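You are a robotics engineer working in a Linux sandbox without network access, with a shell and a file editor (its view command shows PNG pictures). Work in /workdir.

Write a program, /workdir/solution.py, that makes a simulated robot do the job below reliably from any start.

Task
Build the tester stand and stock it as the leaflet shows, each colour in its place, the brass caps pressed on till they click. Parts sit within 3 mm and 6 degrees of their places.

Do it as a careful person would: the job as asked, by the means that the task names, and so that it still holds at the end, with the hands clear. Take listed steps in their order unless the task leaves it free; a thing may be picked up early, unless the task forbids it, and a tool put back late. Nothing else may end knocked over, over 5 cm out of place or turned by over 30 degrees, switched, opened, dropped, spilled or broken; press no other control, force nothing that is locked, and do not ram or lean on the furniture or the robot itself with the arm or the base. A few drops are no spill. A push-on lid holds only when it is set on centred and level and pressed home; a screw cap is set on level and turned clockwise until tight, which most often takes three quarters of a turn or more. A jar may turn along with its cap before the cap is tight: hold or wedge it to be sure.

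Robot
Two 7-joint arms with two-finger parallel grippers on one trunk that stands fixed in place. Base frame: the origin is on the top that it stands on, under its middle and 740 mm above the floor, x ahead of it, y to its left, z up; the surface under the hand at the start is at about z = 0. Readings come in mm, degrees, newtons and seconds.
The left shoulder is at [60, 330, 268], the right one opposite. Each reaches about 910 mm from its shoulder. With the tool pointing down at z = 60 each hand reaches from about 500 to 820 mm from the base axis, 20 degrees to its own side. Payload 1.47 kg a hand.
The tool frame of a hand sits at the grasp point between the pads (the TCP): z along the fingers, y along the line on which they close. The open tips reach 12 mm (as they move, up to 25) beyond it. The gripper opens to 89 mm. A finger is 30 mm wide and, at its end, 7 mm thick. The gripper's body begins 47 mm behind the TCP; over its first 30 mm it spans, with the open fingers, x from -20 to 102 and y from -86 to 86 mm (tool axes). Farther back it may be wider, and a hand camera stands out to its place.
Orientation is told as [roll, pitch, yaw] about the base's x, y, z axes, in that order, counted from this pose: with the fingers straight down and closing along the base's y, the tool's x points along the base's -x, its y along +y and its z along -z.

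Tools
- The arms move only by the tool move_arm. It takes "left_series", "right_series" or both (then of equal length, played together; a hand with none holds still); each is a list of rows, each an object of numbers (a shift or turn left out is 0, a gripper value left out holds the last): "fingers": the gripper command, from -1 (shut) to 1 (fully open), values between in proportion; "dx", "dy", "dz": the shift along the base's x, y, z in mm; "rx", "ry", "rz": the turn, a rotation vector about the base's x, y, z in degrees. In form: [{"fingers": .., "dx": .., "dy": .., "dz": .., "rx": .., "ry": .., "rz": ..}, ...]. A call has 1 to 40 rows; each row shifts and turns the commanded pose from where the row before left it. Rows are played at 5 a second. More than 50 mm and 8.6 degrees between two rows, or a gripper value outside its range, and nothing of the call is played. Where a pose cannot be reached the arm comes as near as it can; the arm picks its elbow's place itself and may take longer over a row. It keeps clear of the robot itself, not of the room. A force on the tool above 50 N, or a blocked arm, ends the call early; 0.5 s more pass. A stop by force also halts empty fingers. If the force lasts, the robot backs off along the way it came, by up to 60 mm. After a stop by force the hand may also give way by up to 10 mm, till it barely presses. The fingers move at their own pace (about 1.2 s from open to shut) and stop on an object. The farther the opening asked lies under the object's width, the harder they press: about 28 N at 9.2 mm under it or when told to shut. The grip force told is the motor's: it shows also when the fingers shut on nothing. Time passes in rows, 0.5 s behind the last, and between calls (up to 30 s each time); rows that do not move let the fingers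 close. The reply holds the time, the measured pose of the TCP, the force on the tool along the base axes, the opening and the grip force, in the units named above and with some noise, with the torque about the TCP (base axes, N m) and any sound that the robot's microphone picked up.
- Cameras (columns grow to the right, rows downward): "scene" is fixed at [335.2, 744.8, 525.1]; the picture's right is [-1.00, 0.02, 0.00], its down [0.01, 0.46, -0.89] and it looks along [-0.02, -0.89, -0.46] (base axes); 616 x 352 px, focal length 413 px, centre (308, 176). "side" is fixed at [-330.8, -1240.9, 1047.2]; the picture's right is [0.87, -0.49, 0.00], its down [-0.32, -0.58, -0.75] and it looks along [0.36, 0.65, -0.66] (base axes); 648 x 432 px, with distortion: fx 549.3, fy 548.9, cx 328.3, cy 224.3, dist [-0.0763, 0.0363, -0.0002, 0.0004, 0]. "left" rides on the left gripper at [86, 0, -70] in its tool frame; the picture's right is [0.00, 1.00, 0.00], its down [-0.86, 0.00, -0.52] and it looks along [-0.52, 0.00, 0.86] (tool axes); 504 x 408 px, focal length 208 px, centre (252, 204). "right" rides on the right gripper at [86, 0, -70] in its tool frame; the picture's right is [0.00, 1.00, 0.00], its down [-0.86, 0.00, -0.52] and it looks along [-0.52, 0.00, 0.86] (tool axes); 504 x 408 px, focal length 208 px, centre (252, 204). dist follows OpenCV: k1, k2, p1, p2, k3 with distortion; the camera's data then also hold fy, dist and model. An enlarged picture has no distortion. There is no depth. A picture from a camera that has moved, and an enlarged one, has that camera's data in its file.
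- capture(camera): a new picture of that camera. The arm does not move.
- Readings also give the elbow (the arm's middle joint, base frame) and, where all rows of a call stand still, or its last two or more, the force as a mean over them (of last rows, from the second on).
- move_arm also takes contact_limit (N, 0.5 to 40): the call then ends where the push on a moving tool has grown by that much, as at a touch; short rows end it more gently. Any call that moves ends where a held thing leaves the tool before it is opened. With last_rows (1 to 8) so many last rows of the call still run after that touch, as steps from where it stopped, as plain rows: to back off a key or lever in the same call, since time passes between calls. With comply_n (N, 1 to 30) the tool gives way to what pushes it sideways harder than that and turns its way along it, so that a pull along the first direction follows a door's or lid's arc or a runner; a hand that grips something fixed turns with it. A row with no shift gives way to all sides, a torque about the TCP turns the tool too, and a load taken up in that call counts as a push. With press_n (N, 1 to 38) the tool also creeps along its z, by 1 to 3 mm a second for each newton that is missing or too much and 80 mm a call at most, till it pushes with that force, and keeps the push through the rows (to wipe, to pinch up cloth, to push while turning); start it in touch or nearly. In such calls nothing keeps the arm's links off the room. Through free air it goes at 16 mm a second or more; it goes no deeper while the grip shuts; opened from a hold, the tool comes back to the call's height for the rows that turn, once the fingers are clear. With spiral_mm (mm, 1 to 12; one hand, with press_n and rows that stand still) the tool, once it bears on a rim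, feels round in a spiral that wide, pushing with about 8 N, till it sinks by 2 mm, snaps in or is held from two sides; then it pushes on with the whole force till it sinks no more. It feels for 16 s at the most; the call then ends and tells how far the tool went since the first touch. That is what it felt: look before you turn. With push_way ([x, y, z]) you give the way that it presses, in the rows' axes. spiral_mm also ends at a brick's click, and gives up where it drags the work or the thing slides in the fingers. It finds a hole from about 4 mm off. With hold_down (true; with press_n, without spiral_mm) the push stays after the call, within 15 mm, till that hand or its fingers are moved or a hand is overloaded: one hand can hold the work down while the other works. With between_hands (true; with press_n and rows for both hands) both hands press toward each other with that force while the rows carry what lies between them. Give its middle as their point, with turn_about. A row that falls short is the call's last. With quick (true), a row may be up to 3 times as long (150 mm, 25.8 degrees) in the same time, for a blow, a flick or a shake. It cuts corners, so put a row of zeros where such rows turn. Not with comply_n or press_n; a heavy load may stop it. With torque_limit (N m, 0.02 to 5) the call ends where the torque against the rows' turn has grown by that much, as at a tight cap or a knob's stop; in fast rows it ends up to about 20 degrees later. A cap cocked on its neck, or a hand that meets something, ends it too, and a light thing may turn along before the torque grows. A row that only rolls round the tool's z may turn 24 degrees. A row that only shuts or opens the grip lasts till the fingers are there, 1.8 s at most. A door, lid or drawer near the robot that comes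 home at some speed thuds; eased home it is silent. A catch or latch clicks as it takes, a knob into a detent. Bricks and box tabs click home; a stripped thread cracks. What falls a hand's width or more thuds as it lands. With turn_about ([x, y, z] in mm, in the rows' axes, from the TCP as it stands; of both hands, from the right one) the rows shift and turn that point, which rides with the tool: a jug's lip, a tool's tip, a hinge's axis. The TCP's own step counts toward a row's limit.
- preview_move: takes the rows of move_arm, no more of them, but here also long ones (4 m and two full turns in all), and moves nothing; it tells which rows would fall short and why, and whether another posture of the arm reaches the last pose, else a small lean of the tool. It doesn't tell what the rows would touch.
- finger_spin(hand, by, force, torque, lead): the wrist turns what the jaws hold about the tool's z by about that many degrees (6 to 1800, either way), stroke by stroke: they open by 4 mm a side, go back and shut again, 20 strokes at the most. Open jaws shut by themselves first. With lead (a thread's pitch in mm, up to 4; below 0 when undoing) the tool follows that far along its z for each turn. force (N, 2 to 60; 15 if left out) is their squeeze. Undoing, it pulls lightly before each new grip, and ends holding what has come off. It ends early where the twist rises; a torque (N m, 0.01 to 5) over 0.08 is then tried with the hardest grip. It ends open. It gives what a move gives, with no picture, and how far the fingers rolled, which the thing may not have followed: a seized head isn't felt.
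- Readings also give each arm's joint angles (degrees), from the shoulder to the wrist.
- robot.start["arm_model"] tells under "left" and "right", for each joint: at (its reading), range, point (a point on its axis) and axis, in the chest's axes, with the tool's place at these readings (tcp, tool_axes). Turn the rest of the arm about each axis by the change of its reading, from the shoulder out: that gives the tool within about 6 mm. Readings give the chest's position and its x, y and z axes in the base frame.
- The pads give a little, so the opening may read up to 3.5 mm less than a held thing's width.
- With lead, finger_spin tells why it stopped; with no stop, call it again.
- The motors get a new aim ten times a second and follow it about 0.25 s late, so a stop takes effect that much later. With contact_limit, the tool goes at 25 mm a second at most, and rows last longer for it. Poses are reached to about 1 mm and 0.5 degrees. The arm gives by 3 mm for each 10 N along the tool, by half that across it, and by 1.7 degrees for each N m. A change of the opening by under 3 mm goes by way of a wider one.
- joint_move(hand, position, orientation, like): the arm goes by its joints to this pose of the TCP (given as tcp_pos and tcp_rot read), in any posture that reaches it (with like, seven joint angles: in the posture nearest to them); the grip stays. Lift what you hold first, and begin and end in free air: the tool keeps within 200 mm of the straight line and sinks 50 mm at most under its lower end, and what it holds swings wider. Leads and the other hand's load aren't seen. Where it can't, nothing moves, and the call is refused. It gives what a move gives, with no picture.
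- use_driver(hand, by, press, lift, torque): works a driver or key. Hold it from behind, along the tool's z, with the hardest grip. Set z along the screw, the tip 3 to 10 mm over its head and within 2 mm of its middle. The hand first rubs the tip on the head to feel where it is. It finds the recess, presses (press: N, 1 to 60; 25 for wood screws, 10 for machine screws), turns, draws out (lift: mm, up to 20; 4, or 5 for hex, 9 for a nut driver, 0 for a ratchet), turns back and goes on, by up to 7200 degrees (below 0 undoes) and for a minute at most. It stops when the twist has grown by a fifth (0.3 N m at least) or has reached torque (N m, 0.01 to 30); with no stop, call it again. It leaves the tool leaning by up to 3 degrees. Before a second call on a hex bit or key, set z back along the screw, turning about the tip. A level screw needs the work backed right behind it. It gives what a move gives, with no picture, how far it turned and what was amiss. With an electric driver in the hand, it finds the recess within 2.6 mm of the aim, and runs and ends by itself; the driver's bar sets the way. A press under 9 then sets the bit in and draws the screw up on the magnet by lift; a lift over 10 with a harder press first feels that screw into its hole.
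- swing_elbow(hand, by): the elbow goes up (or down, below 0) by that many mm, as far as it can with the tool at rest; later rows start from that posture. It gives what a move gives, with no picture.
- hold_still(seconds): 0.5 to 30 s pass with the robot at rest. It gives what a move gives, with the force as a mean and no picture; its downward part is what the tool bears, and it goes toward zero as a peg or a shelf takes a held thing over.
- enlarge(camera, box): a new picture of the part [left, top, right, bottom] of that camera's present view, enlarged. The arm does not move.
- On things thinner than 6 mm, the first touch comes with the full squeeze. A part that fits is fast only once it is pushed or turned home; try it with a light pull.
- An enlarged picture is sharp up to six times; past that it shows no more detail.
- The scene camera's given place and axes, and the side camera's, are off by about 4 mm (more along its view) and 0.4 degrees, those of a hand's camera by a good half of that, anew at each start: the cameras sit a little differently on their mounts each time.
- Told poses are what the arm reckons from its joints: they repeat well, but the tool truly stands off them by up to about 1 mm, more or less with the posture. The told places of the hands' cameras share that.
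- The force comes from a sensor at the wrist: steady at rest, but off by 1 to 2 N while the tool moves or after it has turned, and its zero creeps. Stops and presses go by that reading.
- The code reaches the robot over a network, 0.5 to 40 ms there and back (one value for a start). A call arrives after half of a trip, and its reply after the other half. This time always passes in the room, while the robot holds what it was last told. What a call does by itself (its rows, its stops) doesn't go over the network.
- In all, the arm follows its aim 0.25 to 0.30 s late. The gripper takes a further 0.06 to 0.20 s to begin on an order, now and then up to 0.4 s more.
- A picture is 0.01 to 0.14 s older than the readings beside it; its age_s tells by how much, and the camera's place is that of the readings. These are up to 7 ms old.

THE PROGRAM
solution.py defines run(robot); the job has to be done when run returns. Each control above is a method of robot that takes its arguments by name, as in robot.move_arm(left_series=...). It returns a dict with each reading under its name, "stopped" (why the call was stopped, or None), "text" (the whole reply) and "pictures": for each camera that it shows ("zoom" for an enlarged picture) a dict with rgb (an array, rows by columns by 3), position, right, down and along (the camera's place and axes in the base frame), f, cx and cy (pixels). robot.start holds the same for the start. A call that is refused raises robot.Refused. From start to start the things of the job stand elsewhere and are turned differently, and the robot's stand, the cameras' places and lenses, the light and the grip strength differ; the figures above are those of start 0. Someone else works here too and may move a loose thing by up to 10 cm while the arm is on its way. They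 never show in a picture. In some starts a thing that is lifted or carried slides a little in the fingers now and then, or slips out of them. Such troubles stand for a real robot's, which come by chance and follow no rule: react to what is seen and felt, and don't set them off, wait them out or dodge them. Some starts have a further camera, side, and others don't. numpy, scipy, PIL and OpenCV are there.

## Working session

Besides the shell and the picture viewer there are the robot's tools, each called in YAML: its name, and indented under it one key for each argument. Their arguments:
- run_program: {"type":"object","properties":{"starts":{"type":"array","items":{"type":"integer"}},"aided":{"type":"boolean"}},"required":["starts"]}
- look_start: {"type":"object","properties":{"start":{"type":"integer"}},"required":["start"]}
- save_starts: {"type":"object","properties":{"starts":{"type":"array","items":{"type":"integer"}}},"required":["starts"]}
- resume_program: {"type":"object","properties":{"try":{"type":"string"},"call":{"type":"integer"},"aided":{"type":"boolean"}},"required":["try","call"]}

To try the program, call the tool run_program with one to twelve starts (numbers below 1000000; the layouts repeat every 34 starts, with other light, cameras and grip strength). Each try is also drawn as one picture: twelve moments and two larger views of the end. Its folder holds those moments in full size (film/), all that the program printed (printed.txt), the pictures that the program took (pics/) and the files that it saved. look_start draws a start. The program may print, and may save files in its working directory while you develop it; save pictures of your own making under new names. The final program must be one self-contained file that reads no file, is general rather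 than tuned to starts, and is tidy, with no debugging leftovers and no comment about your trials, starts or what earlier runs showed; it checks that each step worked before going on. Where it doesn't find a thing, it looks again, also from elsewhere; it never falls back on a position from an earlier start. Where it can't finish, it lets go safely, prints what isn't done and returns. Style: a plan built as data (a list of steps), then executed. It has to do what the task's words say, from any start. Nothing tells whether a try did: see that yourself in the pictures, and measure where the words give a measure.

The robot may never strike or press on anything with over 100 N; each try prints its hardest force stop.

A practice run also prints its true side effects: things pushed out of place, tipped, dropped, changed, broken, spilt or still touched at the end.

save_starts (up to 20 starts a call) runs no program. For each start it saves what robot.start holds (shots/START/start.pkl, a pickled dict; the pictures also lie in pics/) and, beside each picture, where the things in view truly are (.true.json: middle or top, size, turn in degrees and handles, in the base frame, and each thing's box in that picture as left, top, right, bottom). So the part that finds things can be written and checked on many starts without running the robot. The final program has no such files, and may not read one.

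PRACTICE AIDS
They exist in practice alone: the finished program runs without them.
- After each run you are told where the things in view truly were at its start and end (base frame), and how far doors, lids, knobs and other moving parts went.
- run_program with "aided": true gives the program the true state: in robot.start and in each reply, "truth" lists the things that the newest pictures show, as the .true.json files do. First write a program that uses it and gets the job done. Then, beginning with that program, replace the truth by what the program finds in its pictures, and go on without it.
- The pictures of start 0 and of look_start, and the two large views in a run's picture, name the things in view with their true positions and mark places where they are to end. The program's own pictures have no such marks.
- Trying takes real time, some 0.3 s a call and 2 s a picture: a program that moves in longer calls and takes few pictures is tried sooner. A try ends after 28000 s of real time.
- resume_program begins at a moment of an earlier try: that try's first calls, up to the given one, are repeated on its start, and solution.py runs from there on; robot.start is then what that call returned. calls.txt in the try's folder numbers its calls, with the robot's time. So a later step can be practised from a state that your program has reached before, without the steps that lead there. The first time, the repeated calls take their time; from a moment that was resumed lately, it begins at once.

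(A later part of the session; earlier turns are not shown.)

```bash
cd /workdir && cat src/e_motion.py
```

```text
# ---------------------------------------------------------------- moving

CRUISE = 120.0
UNSEEN_TOP = 245.0
UNSEEN = block((500, 1800, UNSEEN_TOP), (550, 0, UNSEEN_TOP / 2))

# Each search for a way tries so many more stopovers, which have a load so much above its ends.
ROUTE_SEARCHES = ((0, 0, 0), (40, -100, 60), (200, -100, 110), (60, 110, 170), (150, 110, 500), (400, -500, 500))


def fences(wall, right, left):
    """Solids that keep the arms off the wall, and out of the unseen room beside the table's ends."""
    return [block((200, 4000, 4000), (wall + 100, 0, 0)),
            *(block((600, 600, 2000), (-130, y, 0)) for y in (min(right, -520) - 300, max(left, 520) + 300))]


class Setback(Exception):
    """A step did not work out and has to be planned afresh."""


class Arm:
    """One arm: its readings, its commanded pose, its camera's error and what it holds."""

    def __init__(self, hand):
        self.hand = hand
        self.mount, self.cast = np.eye(4), np.ones(3)
        self.aim = self.wide = self.load = self.hold = self.gripped = None

    def read(self, reply):
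        def value(name):
            return np.array(reply[f"{self.hand}_{name}"], float)

        attitude = Rotation.from_euler("xyz", value("tcp_rot"), degrees=True).as_matrix()
        self.tool = pose(value("tcp_pos"), attitude) @ DOWN
        self.joints, self.force = value("joint angles"), value("force")
        self.width, self.squeeze = float(value("width")), float(value("grasp_force"))
        if self.aim is None or max(gap(self.aim, self.tool)) > 2.5:
            self.aim = self.tool
        if self.load:
            self.load.pose = self.tool @ self.hold

    def check_load(self):
        """The jaws shut further when their load slips out."""
        if self.load and self.width < self.gripped - 2.5:
            thing, self.load = self.load, None
            thing.lose()
            raise Setback(f"the {thing} slipped out of the fingers")

    def body(self):
        """Balls that fill the hand and its load, in the tool frame."""
        balls = hand_balls(self.width)
        return np.vstack([balls, carried(self.hold, self.load.kind.balls)]) if self.load else balls

    def limbs(self):
        return np.vstack(link_balls(self.hand, link_poses(self.hand, self.joints)))

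    def balls(self):
        return np.vstack([self.limbs(), carried(self.tool, self.body())])


class Mover:
    """Moves the two arms among the things that are known to stand on the table."""

    def __init__(self, robot):
        self.robot = robot
        self.arms = {hand: Arm(hand) for hand in HANDS}
        self.things, self.keep_out, self.clicked = [], [], False
        self.random = np.random.default_rng(0)
        self.read(robot.start)

    def read(self, reply):
        self.clicked |= bool(re.search(r"heard:.*(click|snap)", reply.get("text", "")))
        for arm in self.arms.values():
            arm.read(reply)
        for arm in self.arms.values():
            arm.check_load()
        return reply

    def other(self, arm):
        return self.arms[HANDS[arm.hand == HANDS[0]]]

    def resting(self, *but):
        """The things with a known place on the table."""
        held = [arm.load for arm in self.arms.values()]
        return [thing for thing in self.things if thing.pose is not None and thing not in (*but, *held)]

    def solids(self, *but):
        return [solid for thing in self.resting(*but) for solid in thing.solids()]

    def arm_room(self, arm, joints, body, solids, others=None):
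        """Room that the links have to spare in each posture: to things, mast, arm and other arm."""
        links = link_poses(arm.hand, joints)
        limbs, tool = link_balls(arm.hand, links), carried(links[-1], body)
        moving = np.concatenate(limbs[1:], -2)
        far_end = np.concatenate([moving, tool], -2)
        others = self.other(arm).balls() if others is None else others
        return np.stack([room(moving, solids + self.keep_out + [TABLE]) - 20, room(moving, MAST) - 15,
                         self_room(limbs, tool) - 22, ball_room(far_end, others) - 35], -1)

    def leeway(self, arm, joints, floor):
        """Each kind of room that an arm on its way has to spare, for each posture."""
        body, solids = arm.body(), self.solids()
        tool = carried(link_poses(arm.hand, joints)[-1], body)
        return np.c_[self.arm_room(arm, joints, body, solids),
                     room(tool, solids + self.keep_out + MAST) - 30,
                     (tool[..., 2] - tool[..., 3]).min(-1) - floor]

    def open_way(self, arm, a, b, spare, floor):
        """Whether the joints can go straight from a to b; `spare` is the leeway at both ends."""
        count = int(np.clip(np.abs((b - a) * [1, 1, 1, 0.8, 0.5, 0.5, 0.3]).sum() / 3, 3, 60))
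        joints = np.linspace(a, b, count + 1)
        path = link_poses(arm.hand, joints)[-1][:, :3, 3]
        bulge = np.linalg.norm(path - np.linspace(path[0], path[-1], count + 1), axis=1).max()
        if bulge > 150 or path[:, 2].min() < min(path[0, 2], path[-1, 2]) - 35:
            return False
        from_ends = np.abs(joints[:, None] - [a, b]).max(-1)
        needed = np.minimum(np.min(spare + from_ends[..., None] / 4, 1), 0) - 2
        return all((self.leeway(arm, joints[part], floor) >= needed[part]).all()
                   for part in (slice(2, None, 4), np.arange(count + 1) % 4 != 2))

    def nearest_posture(self, arm, tool, like):
        joints = postures(arm.hand, tool, 2.0)
        return joints[np.argmin(((joints - like) ** 2).sum(1))] if len(joints) else None

    def stopovers(self, arm, goal, count):
        """Postures that a way round things may lead through."""
        out, line = [PARKED], np.linspace(arm.joints, goal, 5)
        tools = link_poses(arm.hand, line)[-1]
        tools[:, :3, 3] = np.linspace(tools[0, :3, 3], tools[-1, :3, 3], 5)
        for tool, like in zip(tools, line):
            out += [self.nearest_posture(arm, shift(z=lift) @ tool, like) for lift in (20, 50, 85, 130, 170, 260)]
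        out = [joints for joints in out if joints is not None]
        pairs = np.array(out + [arm.joints, goal])[self.random.integers(len(out) + 2, size=(2, count))]
        share = self.random.random((count, 1))
        scatter = self.random.normal(size=(count, 7)) * self.random.uniform(0, 40, (count, 1))
        mixed = pairs[0] * share + pairs[1] * (1 - share) + scatter
        return np.vstack([out, mixed[joint_slack(mixed) > 4]])

    def route(self, arm, goal, floor):
        """The postures along a short free way to the goal; a load is carried as low as may be."""
        nodes = np.array([arm.joints, goal])
        spare = self.leeway(arm, nodes, floor)
        tested = {}
        for count, least, most in ROUTE_SEARCHES:
            if count:
                extra = self.stopovers(arm, goal, count)
                leeway = self.leeway(arm, extra, floor)
                clear = leeway.min(1) > 0
                nodes, spare = np.vstack([nodes, extra[clear]]), np.vstack([spare, leeway[clear]])
            change = np.abs(nodes[:, None] - nodes)
            height = spare[:, -1] - spare[:2, -1].max()
            barred = ((height < least) | (height > most)) & (np.arange(len(nodes)) > 1) & bool(arm.load)
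            cost = 45 + change.max(-1) + change[..., :6].sum(-1) / 2 + np.maximum(height, 0) * bool(arm.load)
            cost[(change[..., :6].max(-1) > 110) | barred] = np.inf
            for _ in range(count + 2):
                for pair, free in tested.items():
                    if not free:
                        cost[pair] = cost[pair[::-1]] = np.inf
                before = dijkstra(cost, indices=0, return_predecessors=True)[1]
                if before[1] < 0:
                    break
                chain = [1]
                while chain[0]:
                    chain.insert(0, before[chain[0]])
                for a, b in zip(chain, chain[1:]):
                    if (a, b) not in tested:
                        tested[a, b] = self.open_way(arm, nodes[a], nodes[b], spare[[a, b]], floor)
                    if not tested[a, b]:
                        break
                else:
                    return nodes[chain[1:]]
        raise Setback(f"no free way for the {arm.hand} arm")

    def joint_move(self, arm, tool, like):
        """Moves by the joints; tells whether the robot took the order."""
        attitude = Rotation.from_matrix((tool @ DOWN)[:3, :3]).as_euler("xyz", degrees=True)
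        try:
            reply = self.robot.joint_move(hand=arm.hand, position=tool[:3, 3].tolist(),
                                          orientation=attitude.tolist(), like=like.tolist())
        except self.robot.Refused:
            return False
        arm.aim = tool
        if self.read(reply)["stopped"]:
            raise Setback(f"the {arm.hand} arm was stopped on its way")
        return True

    def swing(self, arm, joints, splits=2):
        """Goes to a posture. A move that the robot refuses is split up, and at last made in rows."""
        tool = link_poses(arm.hand, joints)[-1]
        if self.joint_move(arm, tool, joints):
            return
        if splits:
            self.swing(arm, (arm.joints + joints) / 2, splits - 1)
            self.swing(arm, joints, splits - 1)
        elif not self.glide(arm, tool, contact_limit=10) or max(gap(arm.tool, tool)) > 8:
            raise Setback(f"the {arm.hand} arm does not get through")

    def travel(self, arm, goal, floor=CRUISE):
        """Takes the arm to a posture, with hand and load above the loose things."""
        for _ in range(3 if np.abs(arm.joints - goal).max() > 1 else 0):
            for joints in self.route(arm, goal, floor):
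                self.swing(arm, joints)
                if np.abs(arm.joints - joints).max() > 25:
                    break
            else:
                return
        if max(gap(arm.tool, link_poses(arm.hand, goal)[-1])) > 8:
            raise Setback(f"the {arm.hand} arm does not get through")

    def park(self, arm, floor=CRUISE):
        if np.abs(arm.joints - PARKED).max() > 12:
            self.travel(arm, PARKED, floor)

    def play(self, arm, steps, width=None, **options):
        """Plays steps (shift, rotation vector); the jaws set out for `width` with the first."""
        rows = [dict(zip(("dx", "dy", "dz", "rx", "ry", "rz"), map(float, step))) for step in steps]
        if width is not None:
            rows[0]["fingers"] = float(np.clip(2 * width / OPEN - 1, -1, 1))
        for step in steps:
            arm.aim = pose(arm.aim[:3, 3] + step[:3], (turn(*step[3:]) @ arm.aim)[:3, :3])
        reply = self.read(self.robot.move_arm(**{f"{arm.hand}_series": rows}, **options))
        if reply["stopped"] or "press_n" in options:
            arm.aim = arm.tool
        return reply

    def glide(self, arm, tool, stride=30.0, **options):
        """Takes the tool straight to a pose; tells whether it got there without a stop."""
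        change = np.r_[tool[:3, 3] - arm.aim[:3, 3], rotvec(tool @ inverse(arm.aim))]
        count = max(np.linalg.norm(change[:3]) / stride, np.linalg.norm(change[3:]) / 6, 1)
        count = min(int(np.ceil(count)), 40)
        return not self.play(arm, [change / count] * count, **options)["stopped"]

    def climb(self, arm, strides, **options):
        """Moves the tool up, or down, by each of the strides."""
        return self.play(arm, np.outer(strides, [0, 0, 1, 0, 0, 0]), **options)

    def push(self, arm, force, rows):
        """Presses straight down and gives way to the sides."""
        return self.play(arm, np.zeros((rows, 6)), press_n=force, comply_n=2, push_way=[0, 0, -1])

    def wiggle(self, arm, radius):
        """Goes once round a small circle while pressing lightly down."""
        circle = radius * spokes(8)
        shifts = np.diff(np.vstack([0 * UP, circle, circle[0], 0 * UP]), axis=0)
        self.play(arm, np.c_[shifts, 0 * shifts], press_n=3, push_way=[0, 0, -1])

    def ease(self, arm):
        """Ends a push, which has left the commanded pose below the true one."""
        if not self.joint_move(arm, arm.tool, arm.joints):
            self.climb(arm, [0.8 * max(arm.force[2], 0)])
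        arm.aim = arm.tool

    def jaws(self, arm, width):
        self.play(arm, np.zeros((1, 6)), width)

    def hover_height(self, arm, tool):
        """How far above this pose the hand and its load are clear of everything."""
        lifts = np.arange(0, 300, 10.0)
        balls = carried(np.array([shift(z=lift) @ tool for lift in lifts]), arm.body())
        clear = (room(balls, self.solids()) > 33) & ((balls[..., 2] - balls[..., 3]).min(1) > CRUISE + 3)
        return lifts[np.argmax(clear) if clear.any() else -1]

    def hover(self, arm, tool, like):
        """Takes the arm to a place above a pose of the tool, in a posture near `like`."""
        height = self.hover_height(arm, tool)
        for lift in np.linspace(height, min(height, 100), 8):
            joints = self.nearest_posture(arm, shift(z=lift) @ tool, like)
            if joints is not None and np.abs(joints - like).max() < 60:
                return self.travel(arm, joints)
        raise Setback(f"out of the {arm.hand} arm's reach")

    def rise(self, arm):
        """Lifts the hand straight up till it is free to travel, gently at first."""
        height = self.hover_height(arm, arm.tool)
        if height:
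            strides = np.diff(np.minimum(np.cumsum([0, 4, 8, 12, 16] + [25] * 12), height))
            self.climb(arm, strides[strides > 0])
```

```bash
cd /workdir && cat src/f_finding.py
```

```text
# ---------------------------------------------------------------- finding

# How far a pose is expected to be off (shift, then turn), for each way that a thing is kept.
FLAT = np.array([6, 6, 1, 0.2, 0.2, 4.0])
LOOSE = np.array([6, 6, 3, 4, 4, 6.0])
STANDING = np.array([6, 6, 0.5, 0.15, 0.15, 6])
STILL = np.array([0.7, 0.7, 0.5, 0.2, 0.2, 2])
FIRM = np.array([1, 1, 0.7, 0.2, 0.2, 0.3])
SWAYED = np.array([0.8, 0.8, 0.3, 0.4, 0.4, 1.5])
PROUD = np.array([1, 1, 7, 0.5, 0.5, 2])
GRIPPED = np.array([0.5, 0.7, 0.5, 0.3, 0.25, 0.6])
SLID = np.array([3, 0.7, 6, 0.3, 0.6, 0.6])
SLIPPED = np.array([4, 0.7, 5, 0.7, 6, 1.5])
FLOORS = (0, 0, 9, 9, 26)
STAND_LEVELS = (10, 18, 26, 26, 38, 50, 70, 90)


def merit(fit):
    """How good a fit is. A part's plain side fits too easily, and counts for less."""
    underside = (fit.pose[2, 2] < -0.6) * (0.07 if fit.kind is CAP else -0.08)
    return fit.edges * ramp(fit.paint, -0.1, 0.3) + 0.4 * fit.paint + underside


def convincing(fit):
    return fit.edges > 0.27 and fit.paint > 0.15 and merit(fit) > 0.45


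def plausible(fit):
    """Whether a fit will do for a thing that is expected there; glare may bleach its colour."""
    if not fit.kind.grips:
        return fit.edges > 0.36
    return convincing(fit) or fit.edges > 0.55 and fit.paint > 0.04


def refuted(fit):
    """Whether the views show the fit's place well, and nothing like the thing there."""
    return fit.count > 40 and not plausible(fit) and fit.edges < (0.3 if fit.kind.grips and fit.paint > 0.1 else 0.55)


def likeliest(fits, margin=0.04, score=merit):
    """The first of the fits, unless a later and odder one is clearly better."""
    return fits[np.argmax([score(fit) - k * margin - bool(k) * 3 / (fit.count + 5) for k, fit in enumerate(fits)])]


def stood(kind, T):
    """The pose in which the thing would rest squarely on the floor nearest to it."""
    lying, middle = laid(kind, rest_of(kind, T)), apply(T, kind.middle)
    floor = min(FLOORS, key=lambda z: abs(z + apply(lying, kind.middle)[2] - middle[2])) if kind.grips else 0
    return pose([*middle[:2], floor]) @ turn(z=yaw_of(alike(kind, T)[0] @ inverse(lying))) @ lying


def misfit(kind, T, wanted):
    """How far the worst corner of the part is from where it is wanted."""
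    return np.linalg.norm(apply(T, kind.corners) - apply(matched(kind, wanted, T), kind.corners), axis=1).max()


def station(x, y, z, yaw):
    """The tool's pose when its camera looks straight down from this point."""
    return shift(x, y, z) @ turn(z=yaw) @ turn(y=CAMERA_TILT) @ DOWN @ shift(*-MOUNT[:3, 3])


class Finder(Mover):
    """Keeps the poses of the things up to date with the hand cameras."""

    def __init__(self, robot):
        super().__init__(robot)
        self.sockets = []
        for arm in self.arms.values():
            arm.wide = robot.capture(camera=arm.hand)["pictures"][arm.hand]

    def look(self, arm, points=None, box=None):
        """A picture from the arm's camera, enlarged to a box or round some points."""
        if points is not None:
            box = self.box_round(arm, points)
        reply = self.robot.enlarge(camera=arm.hand, box=box) if box else self.robot.capture(camera=arm.hand)
        balls = np.vstack([arm.limbs(), self.other(arm).balls()])
        blinds = placed(arm.tool, hand_solids(arm.width)) + MAST + [block([1.8 * r] * 3, at) for *at, r in balls]
        return View(reply["pictures"]["zoom" if box else arm.hand], arm, blinds)

    def box_round(self, arm, points):
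        wide = View(arm.wide, arm, [])
        pixels = np.clip(wide.pixels(apply(inverse(wide.camera()), points)), 0, wide.size)
        low, high = pixels.min(0) - 12, pixels.max(0) + 12
        size = wide.size * np.clip(((high - low) / wide.size).max(), 0.2, 1)
        corner = np.clip((low + high - size) / 2, 0, wide.size - size)
        return np.r_[corner, corner + size].round().astype(int).tolist()

    def sights(self, thing, views):
        solids = self.solids(thing)
        return [Sight(view, solids + ([] if thing is view.arm.load else view.load)) for view in views]

    def strict_sights(self, thing, views):
        """Sights without parts and prints of the thing's colour, and without the edges of all else."""
        others = self.resting(thing)
        twins = [solid for other in others for solid in other.solids()
                 if other.hue() == thing.hue() and other.kind not in (BASE, RACK, BOARD)]
        strokes = np.vstack([np.zeros((0, 2, 3)), *(apply(other.pose, other.kind.strokes) for other in others)])
        return [sight.blank(twins, strokes) for sight in self.sights(thing, views)]

    def sinking(self, thing, probes):
        """How deep each set of points sinks into the table or another thing; below 0 it is afloat."""
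        depth = -probes[..., 2]
        for other in self.resting(thing):
            points = apply(inverse(other.pose), probes)
            near = (np.abs(points - other.kind.middle) < np.ptp(other.kind.corners, axis=0) / 2 + 25).all(-1)
            depth[near] = np.maximum(depth[near], other.kind.depth(points[near]) - 3 * (other.kind is LEAFLET))
        return depth.max(-1)

    def vetted(self, thing, fit):
        """The fit, marked down as far as it shows little of the thing, or has it afloat or sunk in.

        A wooden part has to show by its outline alone, as there is wood all about.
        """
        kind = thing.kind
        sunk = self.sinking(thing, apply(fit.pose, np.vstack([kind.strokes.mean(1), kind.balls[:, :3]])))
        flaw = max(sunk - 2, -sunk / 2 - 2, 0) if kind.grips else 0
        edges = fit.edges * fit.count / (fit.count + 0.08 * len(kind.edges)) - 0.03 * flaw
        least = 0.42 if kind in (CHEEK, SHELF, POST) else 0
        return fit._replace(edges=edges if flaw < 5 and edges > least else 0)

    def tried(self, thing, views, T):
        """The vetted fit of the thing close to this pose."""
        sights = self.sights if self.socket_near(thing, T, 5, 8) else self.strict_sights
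        return self.vetted(thing, self.fit(thing, sights(thing, views), T, LOOSE / 3))

    def candidates(self, thing, sights, rest, floors, lean):
        """Fits of the thing anywhere in sight, lying about as `rest` says on one of the floors."""
        kind = thing.kind
        large = kind.radius > 100
        poses = guesses(thing, sights, rest, floors, lean, 12000 if large else 6000, self.random)
        sunk = self.sinking(thing, apply(poses, np.vstack([kind.corners, kind.middle])))
        poses = poses[(sunk < 5) & (sunk > (-10 if large else -5)) & (np.linalg.norm(poses[:, :3, 3], axis=1) < 1050)]
        sigma = np.array([50, 50, 2 + lean / 30, 30, 30, 30.0]) if kind.grips else FLAT * [8, 8, 1, 1, 1, 8]
        for T in narrow(thing, poses, sights, 7 if large else 4, sigma, None, self.random)[:3] if len(poses) else ():
            fit, = refine([Prior(thing, T, sights, T, central(kind, T[None])[0], sigma)])
            yield self.vetted(thing, fit)

    def free_sockets(self, thing):
        taken = [other.socket for other in self.things if other is not thing]
        return [socket for socket in self.sockets
                if socket.kind is thing.kind and socket not in taken and socket.holder.pose is not None]

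    def socket_near(self, thing, T, distance, degrees):
        """The socket in which the thing would have about this pose, or None."""
        for socket in self.free_sockets(thing):
            seat = matched(thing.kind, socket.pose(), T)
            apart = np.linalg.norm(apply(T, thing.kind.middle) - apply(seat, thing.kind.middle))
            if apart < distance and gap(T, seat)[1] < degrees:
                return socket
        return None

    def search(self, thing, views):
        """The best fit of the thing: in a socket, lying squarely, up on the stand, or leaning."""
        kind, sights = thing.kind, self.strict_sights(thing, views)
        fits = [self.tried(thing, views, socket.pose()) for socket in self.free_sockets(thing)]
        rests = [rest for other in kind.rests[1:] or kind.rests for rest in (kind.rests[0], other)]
        lays = [(rest, FLOORS[:1], 0) for rest in rests * 3]
        if kind.grips:
            lays = ([(rest, FLOORS, 15) for rest in (rests * 3)[:6]] + [(rest, STAND_LEVELS, 15) for rest in rests]
                    + [(rest, FLOORS, 45) for rest in kind.rests * 2])
        for lay in lays:
            if any(fit.edges > 0.42 and merit(fit) > 0.72 and self.socket_near(thing, fit.pose, 3, 6)
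                   or fit.edges > 0.52 and merit(fit) > 0.8 and gap(fit.pose, stood(kind, fit.pose))[1] < 8 for fit in fits):
                break
            fits += self.candidates(thing, sights, *lay)
        return max(fits, key=merit, default=None)

    def fit(self, thing, sights, expected, sigma, frame=None):
        """The best fit of the thing near the expected pose; `sigma` goes by the axes of `frame`."""
        frame = central(thing.kind, expected[None])[0] if frame is None else frame
        starts = [expected]
        if sigma[:3].max() > 1.5:
            cloud = moved(expected, frame, self.random.normal(size=(600, 6)) * sigma * 0.8)
            starts += [*narrow(thing, cloud, sights, 2.0, sigma, frame[:3, :3], self.random, 8)[:2]]
        fits = [refine([Prior(thing, T, sights, expected, frame, sigma)])[0] for T in starts]
        return max(fits, key=lambda f: merit(f) - 0.004 * np.sum((twist_between(frame, expected, f.pose) / sigma) ** 2))

    def still_fit(self, thing, sights):
        """The fit of a thing that has not moved, or that sits in the socket at its place."""
        socket = thing.socket or self.socket_near(thing, thing.pose, 14, 15)
        if not socket:
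            return self.fit(thing, sights, thing.pose, STILL)
        seat = matched(thing.kind, socket.pose(), thing.pose)
        fit = self.fit(thing, sights, seat, STILL)
        return fit if fit.edges > 0.5 and misfit(thing.kind, fit.pose, seat) < 2.5 else fit._replace(pose=seat)

    def near_fit(self, thing, views):
        """The best fit of a thing near its last pose; the plainest account of it comes first."""
        kind, sights = thing.kind, self.sights(thing, views)
        if not kind.grips:
            return likeliest([self.fit(thing, sights, stood(kind, thing.pose), sigma) for sigma in (FIRM, FLAT)], 0.05)
        still = self.still_fit(thing, sights)
        if thing.socket and (still.count < 40 or still.edges > 0.55 and plausible(still)):
            return still
        loose = self.fit(thing, sights, thing.pose, LOOSE)
        square = stood(kind, loose.pose)
        if not thing.upright() and misfit(kind, loose.pose, square) > 7:
            return likeliest([still, loose], 0)
        standing = self.fit(thing, sights, square, STANDING)
        if lies_flat(kind, square):
            return likeliest([standing, likeliest([still, loose], 0)], 0.2)
        if self.socket_near(thing, still.pose, 3, 6):
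            return likeliest([still, likeliest([standing, loose])], 0.1)
        return likeliest([standing, still, loose])

    def settle(self, thing, T):
        """Notes a thing's pose, or that it is lost if T is None; what it holds goes along."""
        if T is None:
            thing.lose()
        else:
            thing.pose, thing.socket = T, self.socket_near(thing, T, 3, 6)
        for rider in self.things:
            if rider.socket and rider.socket.holder is thing:
                rider.pose = rider.socket.pose()

    def track(self, thing, views):
        """Updates the pose of a thing that should be in the views; tells whether it is there."""
        fit = self.near_fit(thing, views)
        if plausible(fit):
            self.settle(thing, fit.pose)
        return plausible(fit) or bool(thing.socket) and not refuted(fit)

    def follow(self, thing, views):
        """Tracks a thing in the newest view, and in all of them if it has not moved meanwhile."""
        before = thing.middle()
        if not self.track(thing, views[-1:]):
            return False
        return len(views) == 1 or np.linalg.norm(thing.middle() - before) > 6 or self.track(thing, views)

    def track_load(self, arm, views):
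        """Updates how the load sits in the fingers; tells whether it may be taken to sit so."""
        thing, sights = arm.load, self.sights(arm.load, views)
        pads = arm.tool @ shift(z=12)
        fits = [self.fit(thing, sights, thing.pose, sigma, pads) for sigma in (GRIPPED, SLID, SLIPPED)]
        if not any(plausible(fit) and fit.edges > 0.5 for fit in fits):
            fits.append(self.fit(thing, sights, thing.pose, SLIPPED * [2, 1, 2, 1, 3, 1], pads))
        fit = likeliest(fits, 0.03, lambda fit: fit.edges + 0.15 * fit.paint)
        if plausible(fit):
            thing.pose, arm.hold = fit.pose, inverse(arm.tool) @ fit.pose
        return not refuted(fit)

    def go_and_look(self, arm, tool, floor=CRUISE, **where):
        """A view from this pose of the tool, or None if the arm cannot go there."""
        joints = postures(arm.hand, tool)
        joints = joints[self.leeway(arm, joints, floor).min(1) > 0] if len(joints) else joints
        if not len(joints):
            return None
        try:
            self.travel(arm, joints[np.argmin(strain(arm.hand, joints) + np.abs(joints - arm.joints).max(1) / 200)], floor)
        except Setback:
            return None
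        return self.look(arm, **where)

    def sweep(self, floor, varied):
        """Views of the whole table from above, by both arms; if varied, from new places."""
        views = []
        for arm in self.arms.values():
            self.park(self.other(arm), floor)
            width, height = arm.wide["rgb"].shape[1::-1]
            box = [width // 6, 0, width - width // 6, height * 2 // 3]
            for y, yaw in ((520, 90), (270, 90), (400, -90), (130, -90)):
                x, y, z, yaw = [330, y, 470, yaw] + varied * self.random.uniform(-1, 1, 4) * [110, 110, 30, 60]
                side = SIDE[arm.hand]
                views.append(self.go_and_look(arm, station(x, y * side, z, yaw * side), floor, box=box))
        return [view for view in views if view]

    def circle(self, arm, middle, zoom=None):
        """Close views of a place from all round, enlarged to show `zoom` mm about it."""
        self.park(self.other(arm))
        views = []
        points = zoom and middle + zoom * lattice((-1, 1), (-1, 1), (0, 0.5))
        for yaw in (-135, -45, 45, 135):
            tools = [pose(middle) @ turn(z=yaw) @ shift(back, 0, height) @ DOWN
                     for back in (-40, 40) for height in (170, 230, 290)]
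            views += itertools.islice(filter(None, (self.go_and_look(arm, T, points=points) for T in tools)), 1)
        return views

    def look_round(self, middle, zoom=None):
        """Close views of a place, by the arm that gets round it more easily or else by both."""
        views = []
        for arm in sorted(self.arms.values(), key=lambda arm: abs(np.linalg.norm(middle - SHOULDER[arm.hand]) - 450)):
            if len(views) < 3:
                views += self.circle(arm, middle, zoom)
        return views

    def calibrate(self, things, views):
        """Finds how the cameras sit on their mounts from several views of flat things."""
        things = [thing for thing in things if thing.pose is not None]
        for _ in range(2 if things else 0):
            level = [stood(thing.kind, thing.pose) for thing in things]
            priors = [Prior(t, T, self.sights(t, views), T, T, FLAT * [1, 1, 0.3, 0.3, 0.3, 1]) for t, T in zip(things, level)]
            for thing, fit in zip(things, refine(priors, list(self.arms.values()))):
                self.settle(thing, fit.pose)

    def read_leaflet(self, leaflet, views):
        """The colours of the four columns, from left to right, or None if they are not clear."""
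        sights = self.sights(leaflet, views)
        votes = np.zeros((len(DISCS), len(COLOURS)))
        for k, disc in enumerate(DISCS):
            spots = [(disc + PAGE[:3, :3] @ (x, y, 0), PAGE[:3, 2]) for x, y in lattice(span(4, 2), span(4, 2))]
            for j, colour in enumerate(COLOURS):
                total, count = sum(s.paint_votes(np.array(spots), colour, leaflet.pose[None]) for s in sights)
                votes[k, j] = total[0] / (count[0] + 1)
        orders = sorted(itertools.permutations(range(len(COLOURS))), key=lambda o: -votes[range(len(o)), o].sum())
        lead = np.diff([votes[range(len(o)), o].sum() for o in orders[1::-1]])[0]
        return [COLOURS[j] for j in orders[0]] if lead > 0.3 else None
```

```bash
cd /workdir && cat src/g_grasping.py
```

```text
# ---------------------------------------------------------------- choosing a grasp

TILTS = [side * tilt for tilt in (8, 15, 22, 30, 37, 45, 52, 60, 75, 90) for side in (1, -1)] + [0]
PAD = 15.5
RELEASE_GAP = 7.0
STANDOFF = 75.0
WORST_COST = 16.0

# The jaws come with `opening` and shut to `width`. `hold` is the part's pose in the tool frame,
# `part` its pose on the table.
Grasp = namedtuple("Grasp", "cost width opening hold")
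Reach = namedtuple("Reach", "cost part joints")
Choice = namedtuple("Choice", "cost thing arm grasp pick place")


def grasps(grips, frame=np.eye(4), spare=16.0):
    """The ways to take each grip, given in `frame`; the hand may lean about its closing line."""
    out = []
    for grip, tilt in itertools.product(grips, TILTS):
        sine, cosine = np.sin(np.radians(tilt)), np.cos(np.radians(tilt))
        ahead = (grip.reach - PAD * cosine) * np.clip(tilt / 45, -1, 1)
        tool = (frame @ turn(z=grip.across) @ shift(grip.x - ahead, 0, grip.tip + PAD * abs(sine))
                @ turn(y=tilt) @ DOWN @ shift(z=-tip_reach(grip.width)))
        out.append(Grasp(grip.cost + (tilt / 40) ** 2 + abs(tilt) / 100, grip.width,
                         min(grip.width + spare, OPEN), inverse(tool)))
    return out


def handholds(thing):
    """Grasps across a part as it lies; they serve to put it elsewhere."""
    lying = laid(thing.kind, rest_of(thing.kind, thing.pose))
    size = np.ptp(apply(lying, thing.kind.corners), axis=0)
    grips = [Grip(across, size[1 - k], x, max(size[2] / 2 - 12, 1.5), min(size[k] / 2 - 1.5, 14),
                  1 + size[1 - k] / 80 + abs(x) / 60)
             for k, across in ((0, 0), (1, 90), (0, 180), (1, 270)) if size[1 - k] < OPEN - 8
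             for x in span(45 * (size[k] > 200), 45)]
    return grasps(grips, inverse(lying), 10.0)


def touches(thing):
    """The ways to set the shut finger tips just over a part as it lies."""
    lying = laid(thing.kind, rest_of(thing.kind, thing.pose))
    top = apply(lying, thing.kind.corners)[:, 2].max()
    return grasps([Grip(across, 0, 0, top + 3, 0, 0) for across in range(0, 360, 45)], inverse(lying), 0.0)


class Planner(Finder):
    """Finds a hand, a grasp and postures that take a thing from where it is to a goal."""

    # The more whim, the less likely it is that a choice that has failed is made again.
    whim = 0.0

    def approaches(self, thing, grasp, poses, opening):
        """Those poses of the thing at which the open hand can come straight down on it."""
        poses = np.array(poses).reshape(-1, 4, 4)
        poses = poses[(poses @ inverse(grasp.hold))[:, 2, 2] < -0.2]
        if not len(poses):
            return []
        lifts = (2 * lies_flat(thing.kind, poses[0]), 8, 25, 50, 80, 120)
        tools = np.array([shift(z=lift) @ poses @ inverse(grasp.hold) for lift in lifts])
        balls, solids = hand_balls(opening), self.solids(thing) + MAST + FEET + self.keep_out[:1]
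        clear = room(carried(tools, balls), solids + [TABLE], 15.0)
        shut = room(carried(tools[0], finger_balls(grasp.width)), solids + [TABLE], 5.0)
        own = room(carried(np.linalg.inv(poses) @ tools, balls), thing.kind.solids, 5.0)
        free = np.vstack([clear, shut + 1, own]).min(0) > 1.2
        cost = (1.5 * ramp(clear[1:].min(0), 8, 1) + ramp(tools[0, :, 2, 2], -0.75, -0.25)
                + self.whim * self.random.random(len(poses)))
        return sorted(zip(cost[free], poses[free]), key=lambda option: option[0])

    def reach(self, arm, thing, grasp, approaches, bound):
        """The approach that suits the arm best, if it costs less than the bound."""
        body = np.vstack([hand_balls(grasp.opening), carried(grasp.hold, thing.kind.balls)])
        parked = link_poses(self.other(arm).hand, PARKED)
        others = np.vstack([*link_balls(self.other(arm).hand, parked), carried(parked[-1], hand_balls(OPEN))])
        solids, best = self.solids(thing), None
        options = []
        for cost, part in approaches:
            joints = postures(arm.hand, part @ inverse(grasp.hold), 5.0)
            if len(joints):
                costs = cost + strain(arm.hand, joints)
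                order = np.argsort(costs)[:24]
                options.append((costs[order], part, joints[order]))
        for costs, part, joints in sorted(options, key=lambda option: option[0][0]):
            if costs[0] > bound:
                break
            spare = self.arm_room(arm, joints, body, solids, others).min(1)
            costs = np.where(spare > 0, costs + ramp(spare, 30, 0), np.inf)
            cost, low = costs.min(), joints[np.argmin(costs)]
            if cost < bound:
                high = self.nearest_posture(arm, shift(z=110) @ part @ inverse(grasp.hold), low)
                if (high is not None and np.abs(high - low).max() < 45
                        and self.arm_room(arm, high, body, solids, others).min() > 0):
                    best, bound = Reach(cost, part, low), cost
        return best

    def choose(self, thing, starts, goals, options, bound=WORST_COST):
        """The best of the optional grasps to take the thing from a start to a goal, or None."""
        best = None
        starts, goals = ([T for given in poses for T in alike(thing.kind, given)] for poses in (starts, goals))
        for grasp in sorted(options, key=lambda grasp: grasp.cost):
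            if grasp.cost + 1.2 > bound:
                break
            picks = self.approaches(thing, grasp, starts, grasp.opening)
            places = picks and self.approaches(thing, grasp, goals, grasp.width + RELEASE_GAP)
            for arm in self.arms.values() if places else ():
                cost = grasp.cost + 0.4 * (np.abs(self.other(arm).joints - PARKED).max() > 12)
                pick = self.reach(arm, thing, grasp, picks, bound - cost - 0.3)
                place = pick and self.reach(arm, thing, grasp, places, bound - cost - pick.cost)
                if place:
                    bound = cost + pick.cost + place.cost
                    best = Choice(bound, thing, arm, grasp, pick, place)
        return best

    def usable(self, thing):
        """The grasps of any sort with which some arm can take the thing from where it is."""
        return [grasp for grasp in grasps(thing.kind.grips) + handholds(thing)
                if any(self.holds(thing, thing.pose, [grasp]))]

    def holds(self, thing, T, options):
        """Each of the optional grasps with each arm that can have it on the thing at this pose."""
        for grasp in options:
            approaches = self.approaches(thing, grasp, alike(thing.kind, T), grasp.opening)
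            for arm in self.arms.values():
                reach = self.reach(arm, thing, grasp, approaches, WORST_COST - grasp.cost)
                if reach:
                    yield Choice(grasp.cost + reach.cost, thing, arm, grasp, reach, reach)

    def meeting(self, give, take, twist):
        """The two moves, joined at a pose of the thing in the air that suits both arms; or None."""
        thing, moves, best, bound = give.thing, (give, take), None, 10.0
        frames = twisted(np.eye(4), np.c_[self.random.uniform((300, -150, 390), (480, 150, 480), (1500, 3)),
                                          Rotation.random(1500, self.random).as_rotvec(degrees=True)])
        parts = frames[:, None] @ pose(-thing.kind.middle) @ np.array([np.eye(4), turn(z=twist)])
        tools = parts @ np.array([inverse(move.grasp.hold) for move in moves])
        facing = (tools[..., 2, 2] < 0.15) & (tools[..., 1, 2] * [SIDE[move.arm.hand] for move in moves] < -0.3)
        for pair, hands in itertools.islice(zip(parts[facing.all(1)], tools[facing.all(1)]), 40):
            reaches = [self.reach(move.arm, thing, move.grasp, [(0, part)], bound) for move, part in zip(moves, pair)]
            if all(reaches) and reaches[0].cost + reaches[1].cost < bound:
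                limbs = [np.vstack(link_balls(move.arm.hand, link_poses(move.arm.hand, reach.joints)))
                         for move, reach in zip(moves, reaches)]
                hands = carried(hands, hand_balls(OPEN))
                back = self.nearest_posture(
                    take.arm, pair[1] @ inverse(take.grasp.hold) @ shift(z=-STANDOFF), reaches[1].joints)
                if (back is not None and np.abs(back - reaches[1].joints).max() < 30
                        and min(ball_room(limbs[k], np.vstack([limbs[1 - k], hands[1 - k]])) for k in (0, 1)) > 35
                        and room(hands, self.solids(thing) + MAST).min() > 35):
                    bound = reaches[0].cost + reaches[1].cost
                    best = give._replace(place=reaches[0]), take._replace(pick=reaches[1]._replace(joints=back))
        return best

    def relay(self, thing, seat):
        """Two moves that take a long part to its seat from hand to hand, or None."""
        if thing.kind.radius < 100:
            return None
        ways = itertools.product(self.holds(thing, thing.pose, handholds(thing)),
                                 self.holds(thing, seat, grasps(thing.kind.grips)), thing.kind.turns)
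        backing = np.array([shift(z=-back) for back in np.linspace(0, STANDOFF, 4)])

        def apart(give, take, twist):
            giver = carried(inverse(give.grasp.hold) @ backing, hand_balls(give.grasp.width + RELEASE_GAP))
            taker = carried(turn(z=twist) @ inverse(take.grasp.hold) @ backing, hand_balls(take.grasp.opening))
            return min(ball_room(giver[0], taker).min(), ball_room(giver, taker[0]).min()) > 22

        ways = sorted((way for way in ways if way[0].arm is not way[1].arm), key=lambda way: way[0].cost + way[1].cost)
        meetings = (self.meeting(*way) for way in ways if apart(*way))
        return first(itertools.islice(meetings, 8))

    def clear_spots(self, thing, count=6):
        """Clear places on the table or on a board, amid the other things; the handiest come first."""
        others = self.resting(thing)
        sides = [other.middle()[1] for other in others]
        points = lattice(np.arange(160, 580, 20), np.arange(min(sides), max(sides), 20), [0])
        probes = np.c_[points, np.zeros(len(points))]
        low = room(probes[:, None], self.solids(thing) + MAST + FEET, 100.0)
        for board in (other for other in others if other.kind is BOARD):
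            inside = (BOARD.corners.max(0) - np.abs(apply(inverse(board.pose), points)))[:, :2].min(1)
            beside = room(probes[:, None] + [0, 0, 9, 0], self.solids(thing, board), 100.0)
            low, points[inside > 0, 2] = np.where(inside > 0, np.minimum(inside, beside), low), 9
        high = room(probes[:, None] + [0, 0, 110, 0], self.solids(thing) + MAST + FEET, 130.0)
        stretch = np.min([np.abs(np.linalg.norm((points - at)[:, :2], axis=1) - 400) for at in SHOULDER.values()], 0)
        cost = (3 * ramp(low, 80, 20) + 2 * ramp(high, 130, 60) + stretch / 100
                + np.linalg.norm(points - thing.middle(), axis=1) / 400)
        spots = []
        for k in np.argsort(cost):
            if low[k] > 25 and len(spots) < count and all(np.linalg.norm(points[k] - spot) > 110 for spot in spots):
                spots.append(points[k])
        return spots

    def poses_at(self, thing, spot, rest):
        """The poses in which the thing lies at a spot as `rest` says, clear of all else."""
        kind = thing.kind
        yaws = [0] if kind.round and abs(rest[2, 2]) > 0.5 else range(0, 360, 45)
        poses = np.array([pose(spot) @ turn(z=yaw) @ laid(kind, rest) for yaw in yaws])
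        floor = [other for other in self.resting() if other.kind is BOARD and spot[2] > 0]
        return list(poses[room(carried(poses, kind.balls), self.solids(thing, *floor) + MAST + FEET) > 12])

    def detour(self, thing, seat):
        """A move to a clear spot, from where the thing gets to its seat in one or two more."""
        options = self.choose(thing, [seat], [seat], grasps(thing.kind.grips)) and self.usable(thing)
        for spot in self.clear_spots(thing) if options else ():
            goals = [seat]
            for rest in thing.kind.rests:
                onward = self.choose(thing, self.poses_at(thing, spot, rest), goals, grasps(thing.kind.grips), 10)
                if onward:
                    goals.append(onward.pick.part)
                    choice = self.choose(thing, [thing.pose], goals[-1:], options)
                    if choice:
                        return choice
        for spot in self.clear_spots(thing) if options else ():
            if np.linalg.norm(spot - thing.middle()) > 80:
                rest = rest_of(thing.kind, thing.pose)
                choice = self.choose(thing, [thing.pose], self.poses_at(thing, spot, rest), options)
                if choice:
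                    return choice
        return None

    def clearing(self, thing, seat, movable):
        """A move that takes another part out of the way of the thing, or off its seat."""
        balls = carried(np.array([thing.pose, seat]), thing.kind.balls)
        near = {other: room(balls, other.solids(), 100.0).min() for other in movable if other is not thing}
        for other in sorted((other for other in near if near[other] < 100), key=near.get)[:4]:
            known, other.pose = other.pose, None
            helps = self.usable(thing) and self.choose(thing, [seat], [seat], grasps(thing.kind.grips))
            other.pose = known
            options = helps and self.usable(other)
            for spot in self.clear_spots(other) if options else ():
                if room(balls, [block((1, 1, 1), spot)], 200.0).min() > 140:
                    goals = [T for rest in (np.eye(4), rest_of(other.kind, known)) for T in self.poses_at(other, spot, rest)]
                    choice = self.choose(other, [known], goals, options)
                    if choice:
                        return choice
        return None

    def nudge(self, thing):
        """A move that drags the thing by its top to where it has more room, or None."""
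        balls, foot = carried(thing.pose, thing.kind.balls), thing.corners()[:, 2].min()
        walls = [solid for solid in self.solids(thing) + MAST + FEET + self.keep_out
                 if solid.pose[2, 3] + np.abs(solid.pose[2, :3]) @ solid.half > foot + 4]
        paths = np.array([[pose(way * length) for length in (6, 15, 25, 40)] for way in spokes(16)])
        rooms = room(carried(paths, balls), walls)
        ends = apply(paths[:, -1], thing.middle()[None])[:, 0]
        worth = (rooms[:, -1] + 0.3 * room(np.c_[ends + 90 * UP, np.zeros(len(ends))][:, None], walls, 120.0)
                 - 0.15 * np.linalg.norm(ends - 350 * AHEAD, axis=1) + 4 * self.whim * self.random.random(len(ends)))
        free = rooms.min(1) > min(room(balls, walls), 0) - 1
        choices = sorted(self.holds(thing, thing.pose, touches(thing)), key=lambda choice: choice.cost)
        for k, choice in itertools.product([k for k in np.argsort(-worth) if free[k]], choices[:12]):
            hand = carried(paths[k] @ choice.pick.part @ inverse(choice.grasp.hold), hand_balls(0))
            if room(hand, self.solids(thing) + MAST + self.keep_out).min() > 3:
                return choice._replace(place=choice.pick._replace(part=paths[k, -1] @ choice.pick.part))
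        return None
```

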